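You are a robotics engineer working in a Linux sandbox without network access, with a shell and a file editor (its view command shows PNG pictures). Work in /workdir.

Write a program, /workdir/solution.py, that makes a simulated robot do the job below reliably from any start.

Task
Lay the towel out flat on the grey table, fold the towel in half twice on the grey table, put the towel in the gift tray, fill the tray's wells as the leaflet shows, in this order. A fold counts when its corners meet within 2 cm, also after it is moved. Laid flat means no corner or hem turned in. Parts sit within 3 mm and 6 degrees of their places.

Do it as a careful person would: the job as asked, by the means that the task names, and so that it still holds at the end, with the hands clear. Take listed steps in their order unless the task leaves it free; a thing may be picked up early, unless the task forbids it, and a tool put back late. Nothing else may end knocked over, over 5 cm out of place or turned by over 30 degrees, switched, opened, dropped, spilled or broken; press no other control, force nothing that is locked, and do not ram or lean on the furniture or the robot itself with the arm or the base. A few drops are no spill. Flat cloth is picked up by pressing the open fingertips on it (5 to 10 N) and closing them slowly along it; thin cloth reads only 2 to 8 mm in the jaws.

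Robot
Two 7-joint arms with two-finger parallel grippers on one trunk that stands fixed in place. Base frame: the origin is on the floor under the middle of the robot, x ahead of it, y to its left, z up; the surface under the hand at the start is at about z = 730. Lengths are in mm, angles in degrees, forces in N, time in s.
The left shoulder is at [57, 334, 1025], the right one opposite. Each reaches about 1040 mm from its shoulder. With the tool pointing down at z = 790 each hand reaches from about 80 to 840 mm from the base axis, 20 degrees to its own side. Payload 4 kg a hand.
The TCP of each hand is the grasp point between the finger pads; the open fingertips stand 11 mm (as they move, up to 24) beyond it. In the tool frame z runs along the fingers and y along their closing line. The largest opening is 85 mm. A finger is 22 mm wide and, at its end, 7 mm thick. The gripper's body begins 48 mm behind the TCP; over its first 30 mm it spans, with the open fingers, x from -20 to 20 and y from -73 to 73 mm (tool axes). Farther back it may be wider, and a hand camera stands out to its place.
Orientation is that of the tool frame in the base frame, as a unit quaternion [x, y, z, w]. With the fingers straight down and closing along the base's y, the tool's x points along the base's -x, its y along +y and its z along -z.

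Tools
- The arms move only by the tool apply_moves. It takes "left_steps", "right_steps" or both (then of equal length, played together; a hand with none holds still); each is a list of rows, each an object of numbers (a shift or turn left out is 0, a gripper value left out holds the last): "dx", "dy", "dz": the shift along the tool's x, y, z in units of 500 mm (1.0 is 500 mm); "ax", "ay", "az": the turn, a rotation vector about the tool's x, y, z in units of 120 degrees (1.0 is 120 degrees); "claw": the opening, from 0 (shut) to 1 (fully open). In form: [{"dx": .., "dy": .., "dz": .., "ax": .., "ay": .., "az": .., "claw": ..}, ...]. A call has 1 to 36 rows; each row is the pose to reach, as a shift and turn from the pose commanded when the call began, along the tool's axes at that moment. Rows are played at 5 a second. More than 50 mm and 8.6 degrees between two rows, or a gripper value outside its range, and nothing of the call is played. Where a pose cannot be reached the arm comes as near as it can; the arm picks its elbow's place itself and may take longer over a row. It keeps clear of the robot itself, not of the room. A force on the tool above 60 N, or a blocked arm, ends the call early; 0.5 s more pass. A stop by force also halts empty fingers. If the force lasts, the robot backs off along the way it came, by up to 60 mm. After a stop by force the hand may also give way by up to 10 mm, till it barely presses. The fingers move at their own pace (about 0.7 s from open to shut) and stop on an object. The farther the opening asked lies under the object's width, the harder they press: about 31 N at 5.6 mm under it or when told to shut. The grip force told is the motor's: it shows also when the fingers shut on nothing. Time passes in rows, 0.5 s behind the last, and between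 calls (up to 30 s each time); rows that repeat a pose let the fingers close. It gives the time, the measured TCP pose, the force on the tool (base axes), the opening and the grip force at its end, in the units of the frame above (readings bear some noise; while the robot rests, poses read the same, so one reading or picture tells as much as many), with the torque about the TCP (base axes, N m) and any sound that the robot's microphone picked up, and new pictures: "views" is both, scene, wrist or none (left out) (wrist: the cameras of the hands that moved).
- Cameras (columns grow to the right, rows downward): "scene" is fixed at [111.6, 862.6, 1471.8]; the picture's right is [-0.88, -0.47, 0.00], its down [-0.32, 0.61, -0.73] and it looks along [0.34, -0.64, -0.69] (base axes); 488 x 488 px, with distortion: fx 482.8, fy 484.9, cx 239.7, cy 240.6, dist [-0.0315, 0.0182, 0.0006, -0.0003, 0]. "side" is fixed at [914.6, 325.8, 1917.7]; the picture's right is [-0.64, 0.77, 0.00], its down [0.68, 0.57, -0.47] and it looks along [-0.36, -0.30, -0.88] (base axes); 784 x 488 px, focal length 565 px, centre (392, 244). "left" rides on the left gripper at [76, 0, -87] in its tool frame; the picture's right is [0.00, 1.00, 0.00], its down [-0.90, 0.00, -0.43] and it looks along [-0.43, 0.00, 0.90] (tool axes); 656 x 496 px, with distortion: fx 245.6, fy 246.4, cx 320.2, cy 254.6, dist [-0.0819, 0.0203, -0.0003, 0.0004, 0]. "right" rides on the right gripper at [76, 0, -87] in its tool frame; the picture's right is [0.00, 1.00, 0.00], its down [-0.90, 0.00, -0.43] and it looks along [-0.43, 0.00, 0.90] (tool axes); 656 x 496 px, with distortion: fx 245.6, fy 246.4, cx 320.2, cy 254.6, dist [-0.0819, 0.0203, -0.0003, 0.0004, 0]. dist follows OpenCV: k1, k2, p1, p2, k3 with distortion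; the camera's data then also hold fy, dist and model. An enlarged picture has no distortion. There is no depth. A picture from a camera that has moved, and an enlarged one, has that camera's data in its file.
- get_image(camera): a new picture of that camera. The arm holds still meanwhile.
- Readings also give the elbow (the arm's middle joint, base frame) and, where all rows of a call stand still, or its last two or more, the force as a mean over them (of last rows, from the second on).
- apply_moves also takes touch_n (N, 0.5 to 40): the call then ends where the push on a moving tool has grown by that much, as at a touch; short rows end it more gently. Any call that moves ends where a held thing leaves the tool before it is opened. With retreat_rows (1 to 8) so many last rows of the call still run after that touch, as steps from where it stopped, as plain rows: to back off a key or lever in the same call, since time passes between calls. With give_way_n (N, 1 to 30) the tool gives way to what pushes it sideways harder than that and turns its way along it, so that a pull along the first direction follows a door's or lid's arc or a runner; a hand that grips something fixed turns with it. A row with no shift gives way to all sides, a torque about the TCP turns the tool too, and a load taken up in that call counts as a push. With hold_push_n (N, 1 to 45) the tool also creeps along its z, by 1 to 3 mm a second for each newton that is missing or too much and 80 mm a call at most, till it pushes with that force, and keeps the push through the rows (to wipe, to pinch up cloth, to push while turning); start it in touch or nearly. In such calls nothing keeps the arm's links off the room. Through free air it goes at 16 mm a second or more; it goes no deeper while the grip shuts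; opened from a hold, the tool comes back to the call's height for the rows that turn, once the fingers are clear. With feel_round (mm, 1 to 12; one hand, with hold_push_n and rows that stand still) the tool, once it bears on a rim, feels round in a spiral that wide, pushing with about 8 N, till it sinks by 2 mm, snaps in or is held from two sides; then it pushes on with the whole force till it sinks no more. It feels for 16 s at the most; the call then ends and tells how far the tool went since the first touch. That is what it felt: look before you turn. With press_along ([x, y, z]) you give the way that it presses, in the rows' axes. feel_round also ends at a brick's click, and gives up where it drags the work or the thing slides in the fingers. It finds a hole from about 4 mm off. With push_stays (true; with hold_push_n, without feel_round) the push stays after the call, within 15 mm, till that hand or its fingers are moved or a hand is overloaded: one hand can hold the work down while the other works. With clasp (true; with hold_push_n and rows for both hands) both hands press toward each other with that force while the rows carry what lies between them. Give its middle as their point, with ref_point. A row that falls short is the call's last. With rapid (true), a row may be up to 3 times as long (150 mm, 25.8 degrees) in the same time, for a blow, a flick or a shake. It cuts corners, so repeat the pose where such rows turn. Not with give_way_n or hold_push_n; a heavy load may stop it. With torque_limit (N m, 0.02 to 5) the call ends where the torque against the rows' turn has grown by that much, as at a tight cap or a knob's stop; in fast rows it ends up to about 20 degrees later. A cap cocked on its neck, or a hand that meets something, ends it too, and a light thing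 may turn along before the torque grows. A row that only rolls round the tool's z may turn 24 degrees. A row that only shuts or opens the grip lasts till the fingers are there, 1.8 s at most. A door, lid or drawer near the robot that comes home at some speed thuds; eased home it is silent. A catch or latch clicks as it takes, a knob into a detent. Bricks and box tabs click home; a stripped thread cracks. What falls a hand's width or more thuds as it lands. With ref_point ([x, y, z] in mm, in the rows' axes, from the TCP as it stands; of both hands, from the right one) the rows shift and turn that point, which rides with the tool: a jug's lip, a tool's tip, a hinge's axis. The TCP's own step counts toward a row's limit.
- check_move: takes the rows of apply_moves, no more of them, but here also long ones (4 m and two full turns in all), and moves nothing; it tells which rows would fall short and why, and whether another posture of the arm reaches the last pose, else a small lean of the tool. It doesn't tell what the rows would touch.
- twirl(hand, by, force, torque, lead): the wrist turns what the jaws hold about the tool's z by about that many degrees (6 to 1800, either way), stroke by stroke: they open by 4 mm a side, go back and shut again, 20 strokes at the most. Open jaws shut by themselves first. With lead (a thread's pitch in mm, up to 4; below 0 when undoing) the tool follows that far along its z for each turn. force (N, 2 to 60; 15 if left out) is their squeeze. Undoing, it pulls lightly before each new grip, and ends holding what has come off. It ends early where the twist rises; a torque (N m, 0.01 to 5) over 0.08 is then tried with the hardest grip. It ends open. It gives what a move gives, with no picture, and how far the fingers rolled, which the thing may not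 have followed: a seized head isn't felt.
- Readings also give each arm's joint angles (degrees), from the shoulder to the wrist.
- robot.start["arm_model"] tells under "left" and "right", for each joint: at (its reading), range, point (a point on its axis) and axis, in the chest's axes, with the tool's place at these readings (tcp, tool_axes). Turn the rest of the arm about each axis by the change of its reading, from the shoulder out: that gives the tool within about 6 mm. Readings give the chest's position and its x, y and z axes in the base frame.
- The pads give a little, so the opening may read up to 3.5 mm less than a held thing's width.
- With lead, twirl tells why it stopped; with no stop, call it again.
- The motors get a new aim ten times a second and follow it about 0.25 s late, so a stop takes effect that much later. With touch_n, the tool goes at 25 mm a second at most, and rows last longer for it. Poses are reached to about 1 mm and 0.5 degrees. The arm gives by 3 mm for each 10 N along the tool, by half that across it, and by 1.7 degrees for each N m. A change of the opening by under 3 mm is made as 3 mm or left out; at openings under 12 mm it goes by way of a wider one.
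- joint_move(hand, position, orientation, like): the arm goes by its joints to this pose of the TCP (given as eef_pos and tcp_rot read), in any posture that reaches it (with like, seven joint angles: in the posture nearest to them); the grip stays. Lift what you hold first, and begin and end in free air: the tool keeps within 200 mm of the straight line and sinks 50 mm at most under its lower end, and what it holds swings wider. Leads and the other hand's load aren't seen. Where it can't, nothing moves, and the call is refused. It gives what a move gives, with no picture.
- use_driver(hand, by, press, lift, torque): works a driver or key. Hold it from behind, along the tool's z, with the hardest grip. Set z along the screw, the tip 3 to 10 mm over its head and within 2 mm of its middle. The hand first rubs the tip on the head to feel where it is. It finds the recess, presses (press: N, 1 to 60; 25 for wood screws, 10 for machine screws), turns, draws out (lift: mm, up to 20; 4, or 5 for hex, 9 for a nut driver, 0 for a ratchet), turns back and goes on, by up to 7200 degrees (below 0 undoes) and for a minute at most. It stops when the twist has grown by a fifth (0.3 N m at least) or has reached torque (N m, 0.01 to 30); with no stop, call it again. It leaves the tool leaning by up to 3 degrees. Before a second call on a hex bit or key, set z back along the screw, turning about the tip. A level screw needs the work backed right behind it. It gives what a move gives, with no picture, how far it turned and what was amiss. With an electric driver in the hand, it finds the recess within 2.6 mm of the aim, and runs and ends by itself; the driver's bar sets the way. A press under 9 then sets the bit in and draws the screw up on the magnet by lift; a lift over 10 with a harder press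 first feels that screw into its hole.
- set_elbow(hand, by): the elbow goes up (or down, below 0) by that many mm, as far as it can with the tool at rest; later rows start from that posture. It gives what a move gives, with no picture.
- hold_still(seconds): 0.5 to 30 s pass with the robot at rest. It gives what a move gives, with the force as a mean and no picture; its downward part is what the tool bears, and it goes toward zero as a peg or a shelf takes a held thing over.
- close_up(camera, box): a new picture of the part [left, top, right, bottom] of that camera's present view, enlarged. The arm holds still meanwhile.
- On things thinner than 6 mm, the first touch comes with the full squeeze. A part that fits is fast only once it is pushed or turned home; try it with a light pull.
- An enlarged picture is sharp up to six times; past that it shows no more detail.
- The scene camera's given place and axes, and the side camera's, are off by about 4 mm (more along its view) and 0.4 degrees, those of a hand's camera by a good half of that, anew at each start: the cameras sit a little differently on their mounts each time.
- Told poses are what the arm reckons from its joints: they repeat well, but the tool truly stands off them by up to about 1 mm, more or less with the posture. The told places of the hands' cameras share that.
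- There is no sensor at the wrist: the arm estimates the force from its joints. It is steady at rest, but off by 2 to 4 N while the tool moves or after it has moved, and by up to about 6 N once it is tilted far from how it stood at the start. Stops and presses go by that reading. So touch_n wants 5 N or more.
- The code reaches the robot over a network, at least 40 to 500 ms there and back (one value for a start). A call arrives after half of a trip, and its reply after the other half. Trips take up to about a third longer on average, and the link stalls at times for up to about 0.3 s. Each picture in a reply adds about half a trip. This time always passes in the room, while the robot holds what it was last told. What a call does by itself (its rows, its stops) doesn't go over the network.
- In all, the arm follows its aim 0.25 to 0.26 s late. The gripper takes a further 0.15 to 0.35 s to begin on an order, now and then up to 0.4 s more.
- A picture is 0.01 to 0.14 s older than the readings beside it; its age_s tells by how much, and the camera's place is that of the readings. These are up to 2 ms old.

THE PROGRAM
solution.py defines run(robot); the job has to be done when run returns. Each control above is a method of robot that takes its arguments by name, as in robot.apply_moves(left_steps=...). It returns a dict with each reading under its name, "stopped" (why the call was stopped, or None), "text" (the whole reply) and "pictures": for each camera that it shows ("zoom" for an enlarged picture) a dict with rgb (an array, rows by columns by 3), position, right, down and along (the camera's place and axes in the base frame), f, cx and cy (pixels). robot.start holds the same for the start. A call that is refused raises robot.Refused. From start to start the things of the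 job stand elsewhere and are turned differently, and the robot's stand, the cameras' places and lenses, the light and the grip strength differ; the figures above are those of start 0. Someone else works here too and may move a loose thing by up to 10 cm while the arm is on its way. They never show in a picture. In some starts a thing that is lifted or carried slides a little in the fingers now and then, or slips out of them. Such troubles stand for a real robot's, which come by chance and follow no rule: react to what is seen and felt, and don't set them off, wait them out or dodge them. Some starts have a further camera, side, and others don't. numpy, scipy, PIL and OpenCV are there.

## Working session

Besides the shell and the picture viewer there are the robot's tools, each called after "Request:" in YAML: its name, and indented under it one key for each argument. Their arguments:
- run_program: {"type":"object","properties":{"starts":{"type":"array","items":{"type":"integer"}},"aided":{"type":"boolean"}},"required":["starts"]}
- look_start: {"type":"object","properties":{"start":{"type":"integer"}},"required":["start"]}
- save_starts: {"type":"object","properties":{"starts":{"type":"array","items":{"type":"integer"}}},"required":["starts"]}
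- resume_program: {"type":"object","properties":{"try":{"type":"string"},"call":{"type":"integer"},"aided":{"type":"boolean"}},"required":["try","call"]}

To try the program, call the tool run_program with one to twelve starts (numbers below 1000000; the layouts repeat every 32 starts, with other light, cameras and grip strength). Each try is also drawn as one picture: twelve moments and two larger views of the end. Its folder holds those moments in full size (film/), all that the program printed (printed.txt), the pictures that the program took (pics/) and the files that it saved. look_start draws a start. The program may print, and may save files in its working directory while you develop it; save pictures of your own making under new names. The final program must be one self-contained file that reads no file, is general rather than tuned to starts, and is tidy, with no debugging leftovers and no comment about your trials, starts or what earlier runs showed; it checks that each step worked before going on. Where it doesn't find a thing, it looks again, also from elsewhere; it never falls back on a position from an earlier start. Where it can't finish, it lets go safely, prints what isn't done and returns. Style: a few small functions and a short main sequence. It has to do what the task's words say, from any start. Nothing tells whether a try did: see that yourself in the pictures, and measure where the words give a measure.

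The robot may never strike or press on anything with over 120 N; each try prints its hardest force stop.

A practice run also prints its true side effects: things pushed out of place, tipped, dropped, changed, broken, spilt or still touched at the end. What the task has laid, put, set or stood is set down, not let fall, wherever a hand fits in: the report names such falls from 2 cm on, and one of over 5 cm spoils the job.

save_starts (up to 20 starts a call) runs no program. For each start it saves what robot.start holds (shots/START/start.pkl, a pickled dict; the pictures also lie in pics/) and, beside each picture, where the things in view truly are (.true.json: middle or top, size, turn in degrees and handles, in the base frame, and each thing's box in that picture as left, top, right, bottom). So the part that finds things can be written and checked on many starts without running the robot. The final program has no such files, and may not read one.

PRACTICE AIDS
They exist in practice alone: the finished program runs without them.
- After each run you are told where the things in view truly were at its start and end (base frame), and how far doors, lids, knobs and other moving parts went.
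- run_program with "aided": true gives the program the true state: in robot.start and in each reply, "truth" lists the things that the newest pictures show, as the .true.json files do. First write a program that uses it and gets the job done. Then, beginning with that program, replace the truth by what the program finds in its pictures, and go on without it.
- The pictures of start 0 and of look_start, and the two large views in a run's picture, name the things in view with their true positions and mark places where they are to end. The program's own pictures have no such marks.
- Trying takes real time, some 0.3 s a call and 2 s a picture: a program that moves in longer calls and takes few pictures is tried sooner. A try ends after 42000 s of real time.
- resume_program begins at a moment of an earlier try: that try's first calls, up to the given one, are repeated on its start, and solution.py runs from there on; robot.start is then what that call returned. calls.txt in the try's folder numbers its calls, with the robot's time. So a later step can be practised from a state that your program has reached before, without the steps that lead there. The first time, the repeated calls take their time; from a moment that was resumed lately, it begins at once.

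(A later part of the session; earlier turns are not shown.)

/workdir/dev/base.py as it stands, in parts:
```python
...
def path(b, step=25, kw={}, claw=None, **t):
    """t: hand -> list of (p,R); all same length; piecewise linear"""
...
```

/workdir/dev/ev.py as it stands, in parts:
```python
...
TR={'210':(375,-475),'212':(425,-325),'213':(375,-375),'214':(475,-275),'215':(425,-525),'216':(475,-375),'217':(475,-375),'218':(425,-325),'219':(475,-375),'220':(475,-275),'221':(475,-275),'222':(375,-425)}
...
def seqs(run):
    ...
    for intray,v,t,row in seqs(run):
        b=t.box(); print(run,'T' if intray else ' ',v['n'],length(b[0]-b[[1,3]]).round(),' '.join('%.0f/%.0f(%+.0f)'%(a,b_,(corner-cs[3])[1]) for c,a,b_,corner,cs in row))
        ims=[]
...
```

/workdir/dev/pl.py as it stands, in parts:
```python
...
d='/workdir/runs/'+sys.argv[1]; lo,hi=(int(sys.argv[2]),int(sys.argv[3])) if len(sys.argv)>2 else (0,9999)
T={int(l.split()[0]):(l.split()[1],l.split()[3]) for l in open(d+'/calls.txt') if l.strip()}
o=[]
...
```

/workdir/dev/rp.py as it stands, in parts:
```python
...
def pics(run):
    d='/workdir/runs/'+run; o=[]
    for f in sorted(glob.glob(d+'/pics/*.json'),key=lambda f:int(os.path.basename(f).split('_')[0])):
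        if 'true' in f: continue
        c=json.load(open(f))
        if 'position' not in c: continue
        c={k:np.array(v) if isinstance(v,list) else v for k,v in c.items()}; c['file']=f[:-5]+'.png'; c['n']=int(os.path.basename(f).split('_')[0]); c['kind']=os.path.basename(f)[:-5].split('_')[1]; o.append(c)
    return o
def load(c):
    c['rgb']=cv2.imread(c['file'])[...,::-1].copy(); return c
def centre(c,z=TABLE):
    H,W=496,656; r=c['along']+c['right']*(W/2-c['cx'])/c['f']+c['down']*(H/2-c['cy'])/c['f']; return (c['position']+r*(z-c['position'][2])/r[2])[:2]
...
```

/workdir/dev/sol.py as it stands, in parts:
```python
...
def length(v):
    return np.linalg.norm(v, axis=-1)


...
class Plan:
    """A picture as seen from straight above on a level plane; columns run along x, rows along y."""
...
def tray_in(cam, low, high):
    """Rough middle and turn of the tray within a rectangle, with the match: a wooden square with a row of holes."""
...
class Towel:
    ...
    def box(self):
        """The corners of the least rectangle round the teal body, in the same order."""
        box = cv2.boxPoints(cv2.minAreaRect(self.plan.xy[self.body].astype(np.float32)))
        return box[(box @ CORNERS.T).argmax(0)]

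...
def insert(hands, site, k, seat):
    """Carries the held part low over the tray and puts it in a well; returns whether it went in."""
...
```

View /workdir/dev/ev_210.jpg

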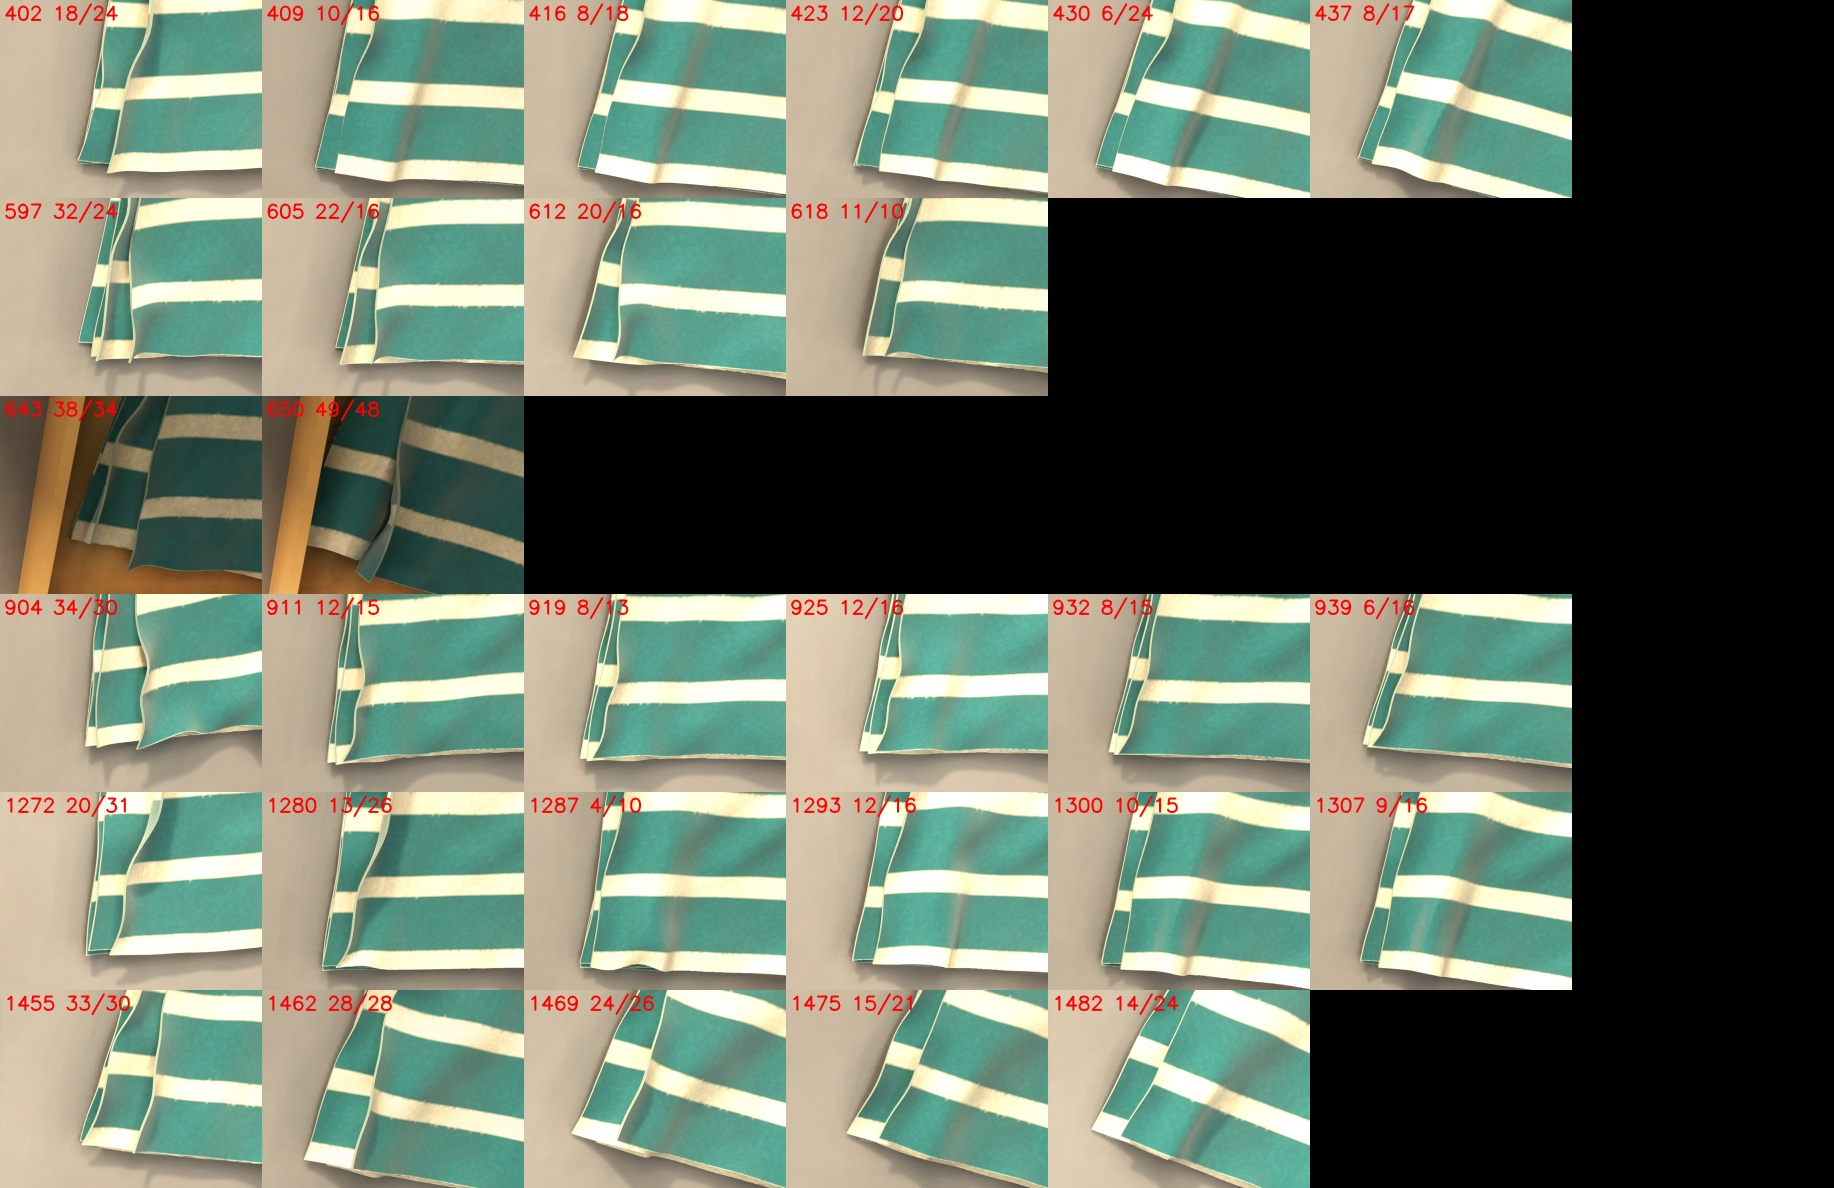

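View /workdir/dev/ev_216.jpg

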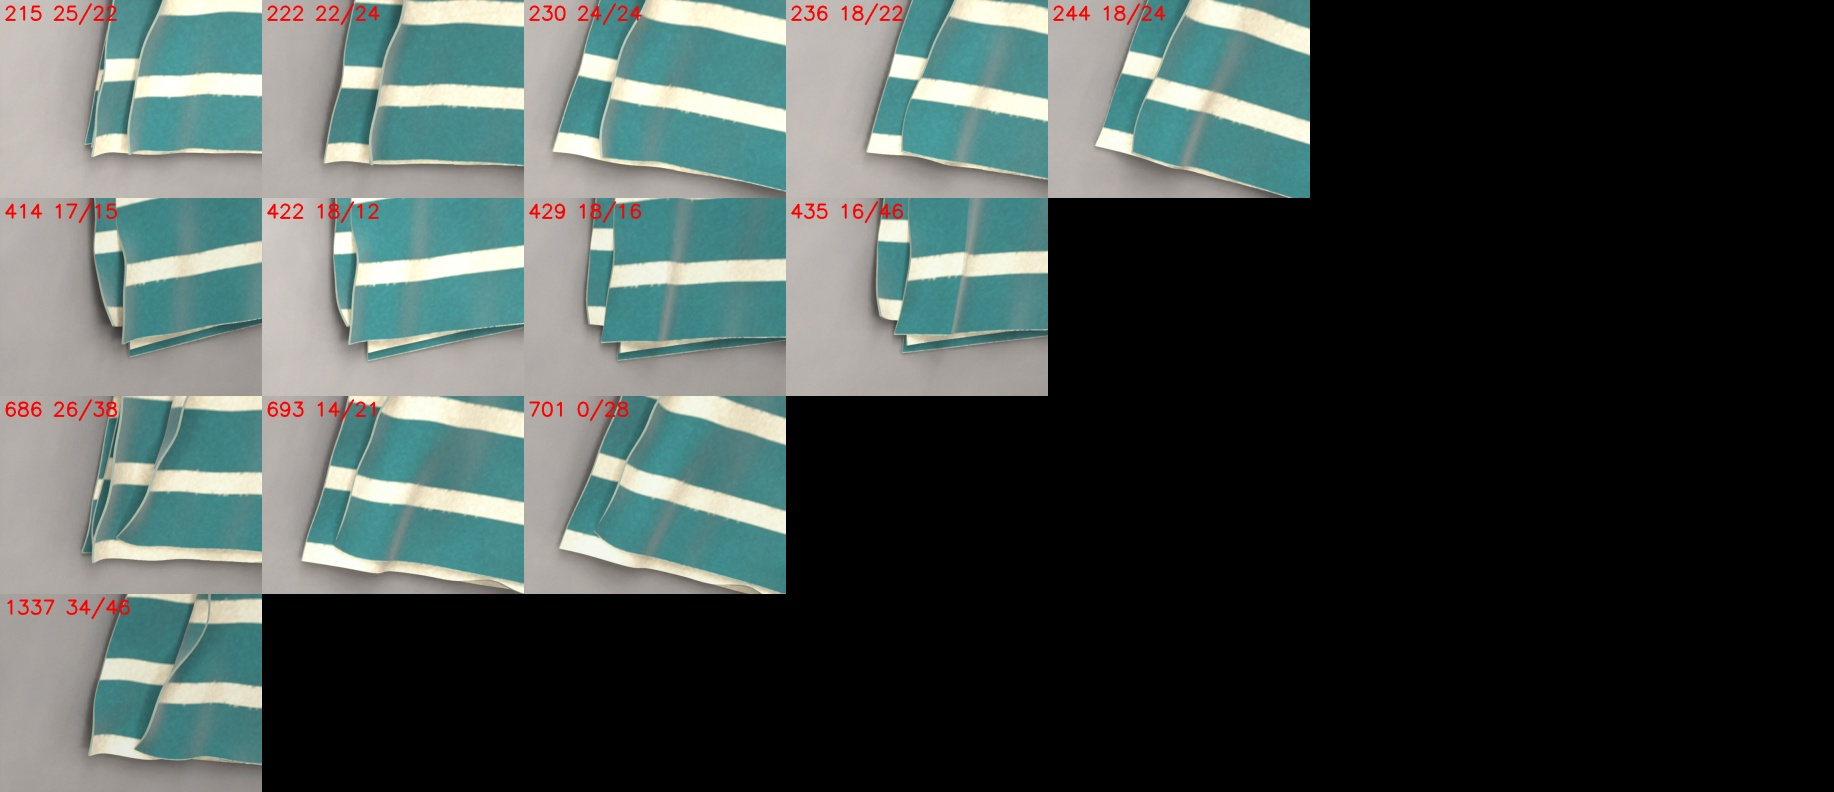

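```bash
cd /workdir; python3 - <<'EOF'
import cv2,numpy as np
im=np.vstack([cv2.imread('dev/ev_%d.jpg'%s) for s in (217,218,219,222)])[:, :262*6]
cv2.imwrite('dev/m.jpg',im); print(im.shape)
EOF
```

```text
(1782, 1572, 3)
```

View /workdir/dev/m.jpg

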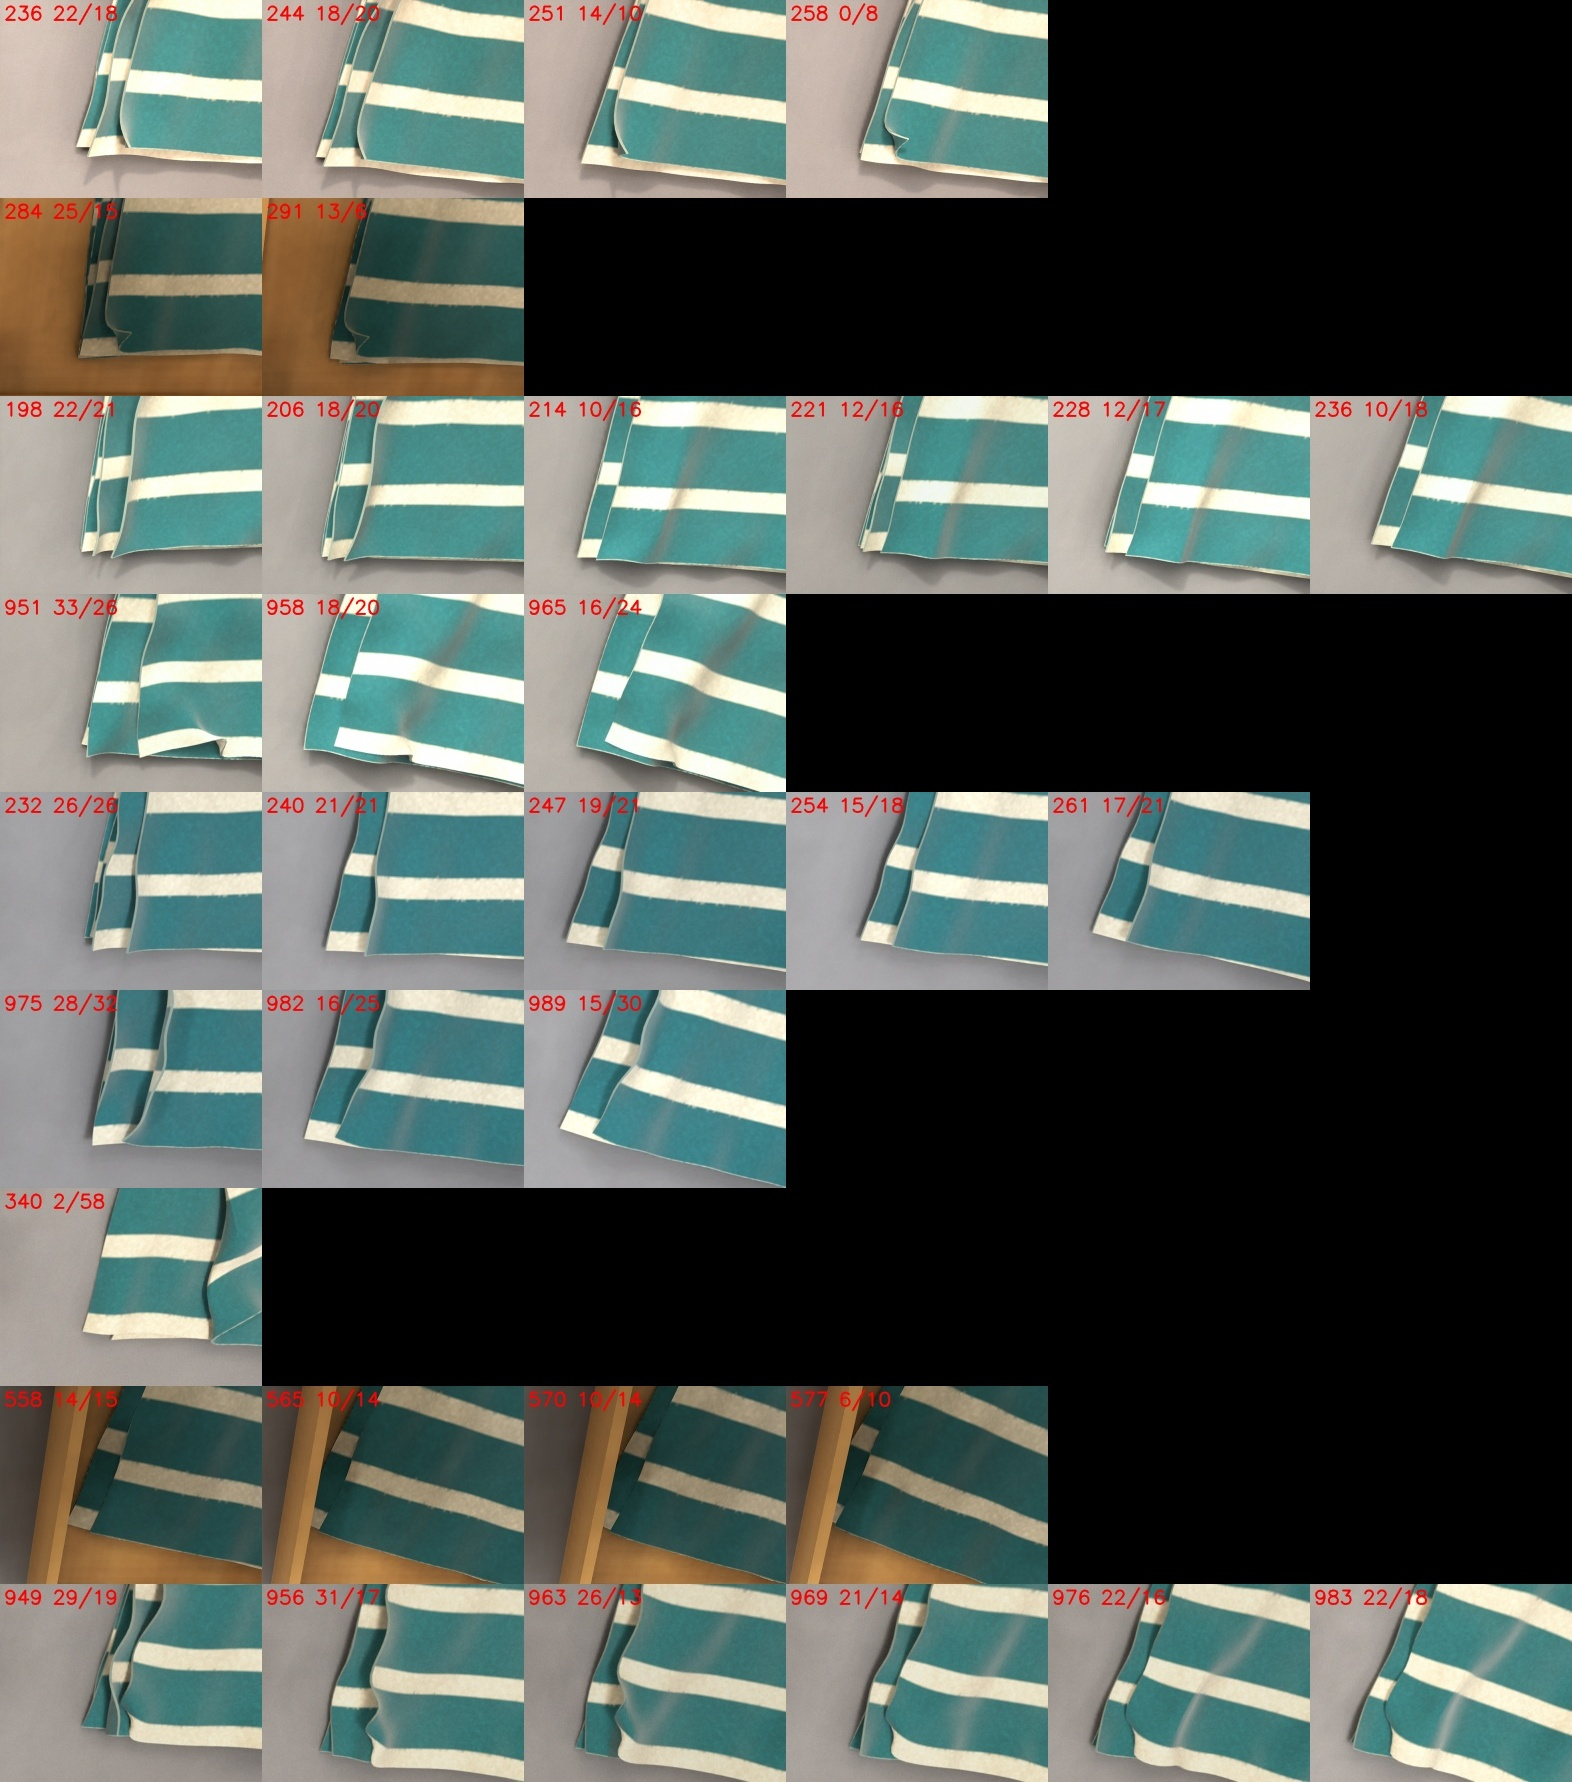

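```bash
cd /workdir; for s in 200 201 202 203 204 205 206 207 208 209 210 211; do echo $s $(grep -h "Beginning" runs/143_start$s/printed.txt | sed 's/Beginning anew at//' | cut -c1-60 | tr '\n' ' '); done; for v in B C D E F G; do echo == $v; sed -n '/^def even_up/,/^def slide_tray/p' dev/src_before_$v/c_cloth.py | grep -v '^\s*$' | grep -v '"""' | grep -v "^def slide" | cut -c1-150| head -14; done; ls runs | sed 's/_.*//' | uniq -c | tail -32 | tr '\n' ' '
```

```text
200 428 s: the corners did not meet in the second fold. 1084 s: the first fold came out uneven. 1344 s: the hands did not hold the towel through the first
201
202
203 437 s: the folds came apart on the way to the tray.
204
205
206 384 s: the hands did not hold the towel through the first f
207
208
209 327 s: the hands did not hold the towel through the first f 421 s: the hands did not hold the towel through the first f 506 s: the hands did not hold the towel through the first f 687 s: the hands did not hold the towel through the first f 1310 s: the hands did not hold the towel through the first 1491 s: the hands did not hold the towel through the first 2359 s: the first fold came out uneven. 2928 s: the first fold came out uneven.
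210
211 751 s: the folds came apart on the way to the tray.
== B
== C
== D
== E
== F
== G
def even_up(hands, corners, floor, crimped):
    The fingers leave the top corners bent up, so these are bent the other way for a moment.
    inward, along = sides_at(corners, 3)
    for tries_left in (4, 3, 2, 1, 0):
        *shorts, corner = shortfall(hands, corners, 3, TABLE + floor + 2, .5)
        short, at, corners = max(shorts), corner + 9 * along, corners + corner - corners[3]
        if crimped and short < 14 or not tries_left or short > 45:
            return short < 17
        if not crimped and (short < 14 or tries_left == 2):
            rub(hands, at + (45 + short / 2) * inward, -inward, floor + 1, (40, 35, 30, 25, 25, 25, 30, 35, 40))
            crimped = True
        else:
            rub(hands, at + 7 * inward, inward, floor + 1.5, np.arange(short + 25, 25, -3.2), 2 + .8 * tries_left)
      1 115       1 116       1 117      12 118       1 119       1 120       1 121       1 122       1 123       1 124       1 125       1 126       1 127       1 128       1 129       1 130       1 131       1 132       1 133       1 134      12 135       1 136       1 137       1 138      12 139       1 140       1 141       1 142      12 143       8 144       6 145      12 146 
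```

```bash
cd /workdir; ls runs/143_start200/pics | head -3; python3 - <<'EOF'
import sys; sys.path.insert(0,'/workdir/dev')
import ev
from ev import *
for s in range(200,212):
    run='143_start%d'%s
    P=pics(run); c=load([p for p in P if p['kind']=='right' and p['n']>0][0]); m,t=tray_in(c,(120,-980),(900,330)); TR[str(s)]=tuple(t[:2])
    try:
        rows=[]
        for intray,v,t,row in seqs(run):
            b=t.box(); print(s,'T' if intray else ' ',v['n'],length(b[0]-b[[1,3]]).round(),' '.join('%.0f/%.0f(%+.0f)'%(a,b_,(corner-cs[3])[1]) for c,a,b_,corner,cs in row))
    except Exception as e: print(s,repr(e))
EOF
```

```text
000_left.json
000_left.png
000_right.json
200   193 [210. 152.] 26/20(+0) 22/20(+8) 26/21(+14) 24/20(+3) 26/23(+21)
200   661 [208. 151.] 24/18(-1) 22/17(-1) 12/8(+7) 6/9(-1)
200 T 705 [205. 146.] 26/20(-4) 14/12(+7) 8/10(+7)
201   205 [208. 154.] 12/9(-6) 12/10(-0)
201 T 239 [ 78. 106.] 12/16(+7) 8/14(+8) 6/16(+12) 5/16(+11)
202   199 [206. 150.] 21/20(+0) 14/15(+4) 13/16(+6) 9/12(-4)
202 T 246 [205. 141.] 21/20(+2) 10/12(+1)
203   198 [211. 151.] 20/22(-3) 14/16(+9) 10/14(+9) 10/14(-1) 6/14(+8) 4/14(+11)
203   404 [208. 150.] 26/28(-6) 13/17(-0) 4/8(+5) 0/8(+0)
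203 T 449 [201. 142.] 28/30(-5) 21/25(+16) 6/16(+6) 5/16(+3) 4/15(+4) 3/14(+5)
204   172 [206. 149.] 19/20(+4) 12/14(+0) 9/12(+2) 6/10(-1)
205   372 [201. 152.] 10/10(-5) 8/10(+1)
205 T 403 [199. 143.] 12/10(-1)
206   298 [204. 150.] 13/13(-4) 12/12(-0)
206 T 330 [212. 154.] 41/36(+1) 4/16(+5) 0/12(+7)
207   344 [211. 153.] 8/10(-8) 10/14(+3) 8/11(+5)
207 T 382 [210. 143.] 10/12(-6) 10/12(+4)
208   177 [209. 148.] 18/23(-3) 10/20(+9) 8/15(+9) 7/12(-1)
208 T 226 [205. 140.] 14/17(-2) 8/10(+6)
210   222 [199. 152.] 20/20(-2) 12/14(+7) 5/12(+7) 10/15(-0) 7/17(+12) 0/14(+6) 0/14(+3)
210 T 293 [195. 141.] 1/5(+0)
211   335 [209. 150.] 32/28(+1) 12/12(+6) 8/11(-1)
211 T 373 [203. 156.] 52/46(+2)
211   649 [207. 154.] 10/15(-4) 7/8(+8) 5/10(-1)
211 T 686 [199. 141.] 4/9(-0)
```

```bash
cd /workdir; for d in runs/135_* runs/139_*; do echo "# ${d#runs/}"; grep -hE "views|short|C over|even|in tray" $d/log.txt | awk '{$1="";print}' | python3 -c "
import sys,re
L=sys.stdin.read().split('\n'); out=[]; last=''
for l in L:
    l=l.strip()
    if l.startswith('views') and 'true' in l: last=l.split('true')[1]
    if l.startswith('C over'): out.append('\n s=%s:'%last.strip())
    m=re.match(r'short \S+ 3 (\S+) true (.*) max (\d+)',l)
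    if m:
        c=[tuple(map(int,x.split(','))) for x in m[2].split()]
        out.append('%s[%s]%s'%(m[1],' '.join(str(x[1]) for x in c[::-1]),m[3]))
    if l.startswith('even'): out.append('|')
print(' '.join(out).strip('\n'))"; done 2>&1 | cut -c1-330
```

```text
# 135_start64
 s=1.0:
# 135_start65
 s=-1.0:
# 135_start67
 s=3.0:
# 135_start69
 s=-1.0:
# 135_start71
 s=-0.5:
# 135_start73
 s=-0.5:
# 135_start75
 s=-2.0:
# 135_start77

# 135_start78
 s=-3.5:
# 135_start81
 s=2.0:
# 135_start83
 s=0.0:
# 135_start87
 s=7.0:
# 139_start107

# 139_start115
 s=5.0: 16/16[-1 -2 8 8]16 16/16[-2 -3 8 8]15 15/15[-3 -5 8 7]16 10/12[-3 -5 6 2]13 | 22/18[1 1 16 12]16 19/18[0 -1 12 13]18 42/15[-3 -3 10 10]17 10/54[-4 -4 10 5]17 |
# 139_start66
 s=-0.5: 25/20[0 1 3 18]21 24/20[0 1 0 17]20 10/8[2 3 0 4]14 2/4[1 2 -1 0]8 | 26/22[13 12 20 -6]28 18/18[12 10 -6 13]22 13/14[11 -6 8 8]20 |
# 139_start68
 s=0.5: 23/24[0 3 0 16]21 17/18[0 0 3 10]18 14/16[0 0 3 7]17 12/14[0 -1 5 6]14 5/12[0 0 4 2]7 | 10/11[-3 -3 0 3]9 |
# 139_start70

# 139_start72
 s=2.5: 16/54[0 -3 -3 7]18 | 15/20[-2 -5 -3 5]17 8/8[-4 -6 -6 -1]12 |
# 139_start74
 s=2.5: 14/14[-2 -2 6]12 10/12[-2 -3 5]9 11/12[-1 -3 5]9 | 32/36[5 2 14 28]26 7/50[7 0 3 3]12 |
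# 139_start76
 s=-2.0: 33/26[2 3 0 28]32 32/26[6 7 0 27]30 20/19[13 0 8 13]23 18/21[14 5 -1 13]17 18/24[-1 18 9 10]23 | 34/30[0 28 13 30]33 24/24[-1 25 9 20]28 21/24[-2 23 9 16]28 20/24[-2 20 7 13]26 6/17[-5 6 -4 1]16 |
# 139_start79
 s=0.0: 28/22[-2 -2 1 18]28 25/19[-2 -3 -1 14]26 15/14[-2 -3 -2 5]19 10/10[-5 -7 -7 0]17 | 20/16[1 1 3 14]19 15/12[3 2 1 9]17 14/12[3 1 0 7]18 |
# 139_start80

# 139_start82
 s=-1.0: 15/11[-6 -3 -6 2]18 12/10[-7 -5 -8 0]16 11/10[-7 -6 -8 0]14 | 31/26[15 -1 14 28]33 18/16[0 12 12 12]22 21/19[14 -1 14 16]24 16/16[-1 10 8 11]22 8/14[5 -4 1 2]18 |
# 139_start99
```

```bash
cd /workdir; grep -A9 -h "C over" runs/135_start64/log.txt | cut -c1-200 | head -24; grep -l "C over" runs/*/log.txt | sed 's/runs.//;s/_.*//' | uniq -c | awk '{printf "%s:%s ",$2,$1}'; echo; for d in runs/118_* runs/135_* runs/139_* runs/144_* runs/145_*; do echo -n "${d#runs/1??_start}: "; grep -h "views.*true .*[0-9]$" $d/log.txt | sed 's/.*true //' | tr '\n' ' '; echo -n "| "; done
```

```text
  312   C over 377,229,11 382,230,4 377,183,13 376,183,19 w 5.3 6.3
  317   C off 377,229,9 380,228,2 377,210,24 378,212,27 w 47.9 48.5
  340   C swept 378,227,7 381,226,1 375,217,14 376,223,17 w 74.2 4.0
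  348   fold2 True
  348   C crimp 377,224,4 380,225,2 374,215,17 374,222,6 w 39.9 4.0
  351 s26_towel #182 share 0.27 sides [213, 149, 214, 147] blunt 3 open 0.26 -2,-6 -2,0 1,2 4,4 max 19
  353   short s27 3 [10.0, 10.0] true 4,5,17 4,-1,6 8,-3,4 11,-4,2
  353   packet True #184
  359 tray [471.7, -278.6, 0.2] match 1.55 contrast 1.00
  361 s28_towel #190 share 0.27 sides [212, 148, 214, 147] blunt 4 open 0.26 -2,-6 -2,0 1,2 4,4 max 19
100:1 101:1 102:1 103:1 104:1 105:1 106:1 107:1 112:1 118:8 123:1 126:1 127:1 132:1 134:1 135:11 139:8 
33: -1.0 | 34: 6.0 | 35: | 36: 6.0 | 40: 12.0 | 41: | 43: -10.5 | 44: -26.0 | 45: -6.0 | 49: | 55: 5.0 | 57: | 64: 1.0 | 65: -7.5 -2.0 -2.0 -1.0 | 67: 3.0 | 69: 6.0 4.5 4.0 -1.0 | 71: 4.5 -0.5 | 73: 6.0 4.5 -0.5 | 75: 10.5 9.0 -8.5 -2.0 | 77: | 78: -3.5 | 81: 2.0 2.0 | 83: 2.0 1.0 0.5 0.5 0.0 | 87: -7.5 11.0 10.0 9.0 7.0 | 107: | 115: 5.0 | 66: -6.0 -0.5 | 68: 0.5 | 70: | 72: -2.0 2.5 | 74: 2.5 | 76: -2.0 | 79: 6.5 4.5 4.5 0.0 | 80: 12.0 | 82: -1.0 | 99: | 200: | 203: | 205: | 206: | 209: | 210: | 211: | 241: 4.5 -4.5 11.5 | 107: 16.0 -6.0 | 200: | 205: | 209: -1.0 | 210: | 211: | 
```

```bash
cd /workdir; for d in runs/118_* runs/123_* runs/126_* runs/127_* runs/132_* runs/134_* runs/135_* runs/139_*; do python3 - $d <<'EOF'
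import sys,re
d=sys.argv[1]; s=None; o=''
for l in open(d+'/log.txt'):
    if ' views' in l and 'true' in l: s=l.split('true')[1].strip()
    m=re.search(r' C (\w+) (.*) w (.*)',l)
    if m and m[1] in('over','off','swept'):
        c=[tuple(map(int,x.split(','))) for x in m[2].split()]
        y0=c[1][1] if 0 else None
        if m[1]=='over': o+='\n%s s=%s w %s'%(d[5:],s,m[3])
        if m[1]=='over': order=sorted(range(4),key=lambda i:c[i][2]); ref=c[order[0]]
        if m[1]!='off': o+='  %s '%m[1]+' '.join('%d,%d,%d'%(c[i][0]-ref[0],c[i][1]-ref[1],c[i][2]) for i in order)
if o: print(o.strip('\n'))
EOF
done
```

```text
118_start33 s=-1.0 w 2.8 5.5  over 0,0,1 -5,-1,4 -1,-41,14 -4,-42,20  swept -1,-1,1 -5,-2,4 -2,-12,14 -4,-2,12
118_start34 s=6.0 w 9.3 10.5  over 0,0,1 -69,171,2 -72,176,4 -71,130,29  swept 19,37,9 -70,171,2 -74,177,4 -76,171,14
118_start36 s=6.0 w 5.1 3.2  over 0,0,2 2,3,3 -2,-38,14 0,-37,44  swept 0,0,1 2,3,2 -1,-7,16 1,6,3
118_start40 s=12.0 w 8.7 10.4  over 0,0,1 -64,163,1 -68,174,4 -65,129,28  swept 36,42,7 -65,164,1 -68,175,4 -70,170,8
118_start43 s=-10.5 w 2.8 4.0  over 0,0,2 -12,18,3 -13,-21,12 0,-26,36  swept 3,21,2 -8,41,2 -17,37,18 -15,54,1
118_start44 s=-26.0 w 4.4 4.8  over 0,0,1 16,-49,2 -2,-38,12 -5,-39,16  swept -2,1,1 19,-46,2 -3,3,8 -8,6,8
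118_start45 s=-6.0 w 4.6 3.4  over 0,0,2 -1,-7,3 -3,-40,14 -4,-42,20  swept 3,15,1 1,8,2 2,15,17 2,35,7
118_start55 s=5.0 w 3.6 4.0  over 0,0,1 -2,5,2 -2,43,12 -3,44,18  swept 0,-2,1 -2,1,2 -4,12,17 -5,-4,14
123_start34 s=None w 5.7 10.5  over 0,0,1 26,151,2 -144,168,3 -139,56,35  swept 17,1,1 19,160,1 -161,158,3 -137,86,10
126_start34 s=3.0 w 8.1 4.8  over 0,0,2 -20,-6,4 16,-49,15 11,-51,23  swept 1,-1,1 -20,-7,3 15,-15,14 12,-2,14
127_start34 s=3.0 w 8.1 5.1  over 0,0,2 -6,3,4 0,-44,16 -4,-45,22  swept 0,1,2 -6,5,5 -1,-4,15 -6,4,13
132_start34 s=4.5 w 3.9 3.6  over 0,0,3 -3,4,5 3,-37,13 5,-37,22  swept -1,-2,2 -5,3,4 -2,2,12 -3,8,15
134_start34 s=4.5 w 4.5 7.5  over 0,0,3 -4,5,5 0,-41,14 -1,-44,29  swept 0,1,2 -4,6,4 -1,-6,14 -4,-1,16
135_start64 s=1.0 w 5.3 6.3  over 0,0,4 -5,-1,11 -5,-47,13 -6,-47,19  swept -1,-4,1 -4,-3,7 -7,-13,14 -6,-7,17
135_start65 s=-1.0 w 4.8 4.8  over 0,0,4 -11,-1,7 -4,-73,10 -21,-57,17  swept 0,0,2 -11,-1,3 -16,-11,8 -19,-3,3
135_start67 s=3.0 w 4.3 3.6  over 0,0,1 -2,3,2 -5,-53,10 5,-41,15  swept 8,40,1 6,44,2 9,57,8 14,60,9
135_start69 s=-1.0 w 8.4 4.1  over 0,0,1 9,0,2 2,-41,15 -2,-41,16  swept -1,3,2 9,2,1 -4,-2,14 -10,11,13
135_start71 s=-0.5 w 5.2 9.2  over 0,0,1 -4,0,2 60,-159,10 -1,-47,24  swept 0,2,1 -3,3,3 -9,-19,10 -3,-2,12
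135_start73 s=-0.5 w 4.3 11.9  over 0,0,1 -4,-2,5 -5,-54,10 -6,-52,18  swept 1,0,1 -3,-2,2 -4,16,8 -5,17,2
135_start75 s=-2.0 w 3.5 3.5  over 0,0,2 -3,0,3 4,-55,14 -6,-59,25  swept 6,25,1 3,25,2 7,18,19 4,35,17
135_start78 s=-3.5 w 4.4 6.8  over 0,0,1 -4,-4,7 7,-44,10 3,-41,11  swept 1,6,1 -2,3,5 0,12,8 -1,18,8
135_start81 s=2.0 w 5.1 4.3  over 0,0,1 -2,2,4 0,-44,18 2,-45,22  swept 0,1,1 -1,3,3 -1,4,9 -1,9,9
135_start83 s=0.0 w 4.1 12.1  over 0,0,6 -1,1,8 -8,-49,12 -8,-51,15  swept 2,3,2 1,4,4 -6,5,11 -7,12,8
135_start87 s=7.0 w 3.3 3.3  over 0,0,1 26,9,1 1,-38,23 14,-39,26  swept -2,-2,1 25,7,1 4,14,11 7,-6,6
139_start115 s=5.0 w 3.1 3.1  over 0,0,7 -6,2,9 -7,-45,14 -2,-45,25  swept -1,0,3 -6,1,5 -6,-10,15 2,-10,13
139_start66 s=-0.5 w 4.3 4.1  over 0,0,4 -1,-1,5 7,-47,12 -3,-49,16  swept 3,7,4 2,6,6 2,-11,15 -3,5,12
139_start68 s=0.5 w 3.7 3.1  over 0,0,1 -6,-2,7 -8,-57,13 -6,-56,43  swept 2,2,1 -3,2,4 -3,-15,14 -5,-2,4
139_start72 s=2.5 w 4.1 4.3  over 0,0,3 -2,3,4 5,-45,16 -5,-45,19  swept 2,0,1 -1,3,3 4,-8,17 -5,3,12
139_start74 s=2.5 w 4.8 10.0  over 0,0,2 -63,175,3 -63,175,5 -57,121,31  swept 7,24,17 -62,174,2 -63,174,4 -61,165,11
139_start76 s=-2.0 w 8.4 5.2  over 0,0,1 -3,-56,9 -1,-2,10 -3,-55,17  swept 0,0,1 -4,-26,20 -2,-1,8 -5,2,14
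139_start79 s=0.0 w 4.3 4.3  over 0,0,1 -4,-1,7 -2,-51,14 0,-52,22  swept 1,-1,1 -4,-2,6 -6,-23,18 -6,-6,16
139_start82 s=-1.0 w 3.6 7.6  over 0,0,2 -1,-3,2 4,-49,22 -2,-50,27  swept 2,1,2 0,-2,3 -3,-8,17 -5,1,12
```

```bash
cd /workdir; cat > dev/why.py <<'EOF'
import sys; sys.path.insert(0,'/workdir/dev')
from rp import *
tiles=[]
for run in sys.argv[2:]:
    d='/workdir/runs/'+run
    T={int(l.split()[0]):float(l.split()[1]) for l in open(d+'/calls.txt') if l[0].isdigit()}
    Z=[c for c in pics(run) if c['kind']=='zoom']
    for l in open(d+'/printed.txt'):
        m=re.match(r'Beginning anew at (\d+) s: (.*)',l)
        if not m or not re.search(sys.argv[1],m[2]): continue
        n=min(T,key=lambda k:abs(T[k]-int(m[1])))
        last=[c for c in Z if c['n']<=n+1]
        wide=[c for c in last if c['f']<600][-1]; close=[c for c in last if c['n']>wide['n']][-2:]
        mid=centre(wide); im=Plan(load(wide),mid-(200,240),mid+(200,240),733).rgb[...,::-1].transpose(1,0,2)[::-1,::-1]
        im=cv2.resize(im,(300,250),interpolation=cv2.INTER_AREA); cv2.putText(im,'%s %s %s'%(run[-3:],m[1],m[2][-14:]),(3,16),0,.55,(0,0,255),2)
        tiles.append(im)
        for c in close: tiles.append(cv2.resize(load(c)['rgb'][...,::-1],(300,250),interpolation=cv2.INTER_AREA))
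tiles+=[np.zeros_like(tiles[0])]*(-len(tiles)%6)
cv2.imwrite('/workdir/dev/m.jpg',np.vstack([np.hstack(tiles[i:i+6]) for i in range(0,len(tiles),6)]))
EOF
python3 dev/why.py "uneven|askew|hold" 146_start210 146_start216 146_start218 146_start222 143_start200
```

```text
(no output)
```

View /workdir/dev/m.jpg

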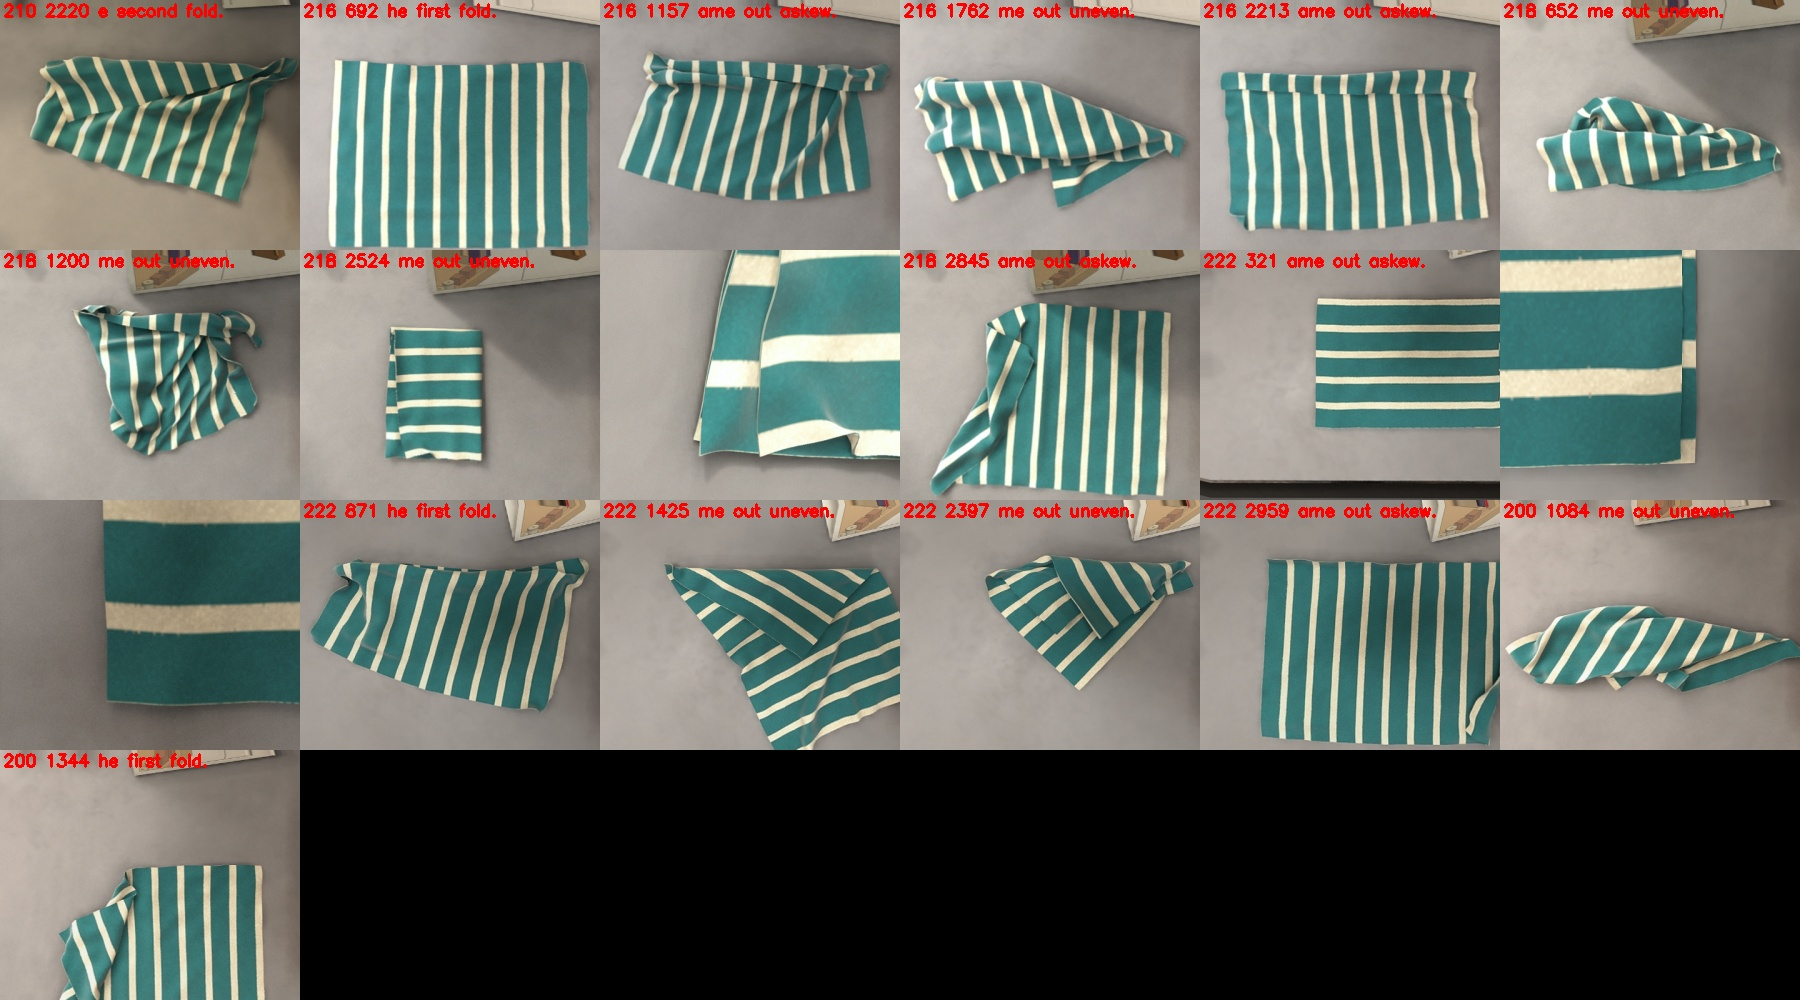

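```bash
cd /workdir; python3 - <<'EOF'
s=open('dev/rp.py').read()
s=s.replace("    return o\ndef load","""    L=[l.split() for l in open(d+'/calls.txt') if l[0].isdigit()]
    K=[(int(l[0]),float(l[1])) for l in L if l[3] in('get_image','close_up')]
    P=[c for c in o if c['n']>0]
    if len(K)!=len(P): print('mismatch',len(K),len(P))
    for c in o: c['call'],c['t']=0,0
    for c,(k,t) in zip(P,K): c['call'],c['t']=k,t
    return o
def load""")
open('dev/rp.py','w').write(s)
s=open('dev/why.py').read()
s=s.replace("last=[c for c in Z if c['n']<=n+1]","last=[c for c in Z if c['t']<=int(m[1])+1]")
open('dev/why.py','w').write(s)
EOF
python3 dev/why.py "uneven|askew|hold" 146_start210 146_start216 146_start218 146_start222 143_start200
```

```text
(no output)
```

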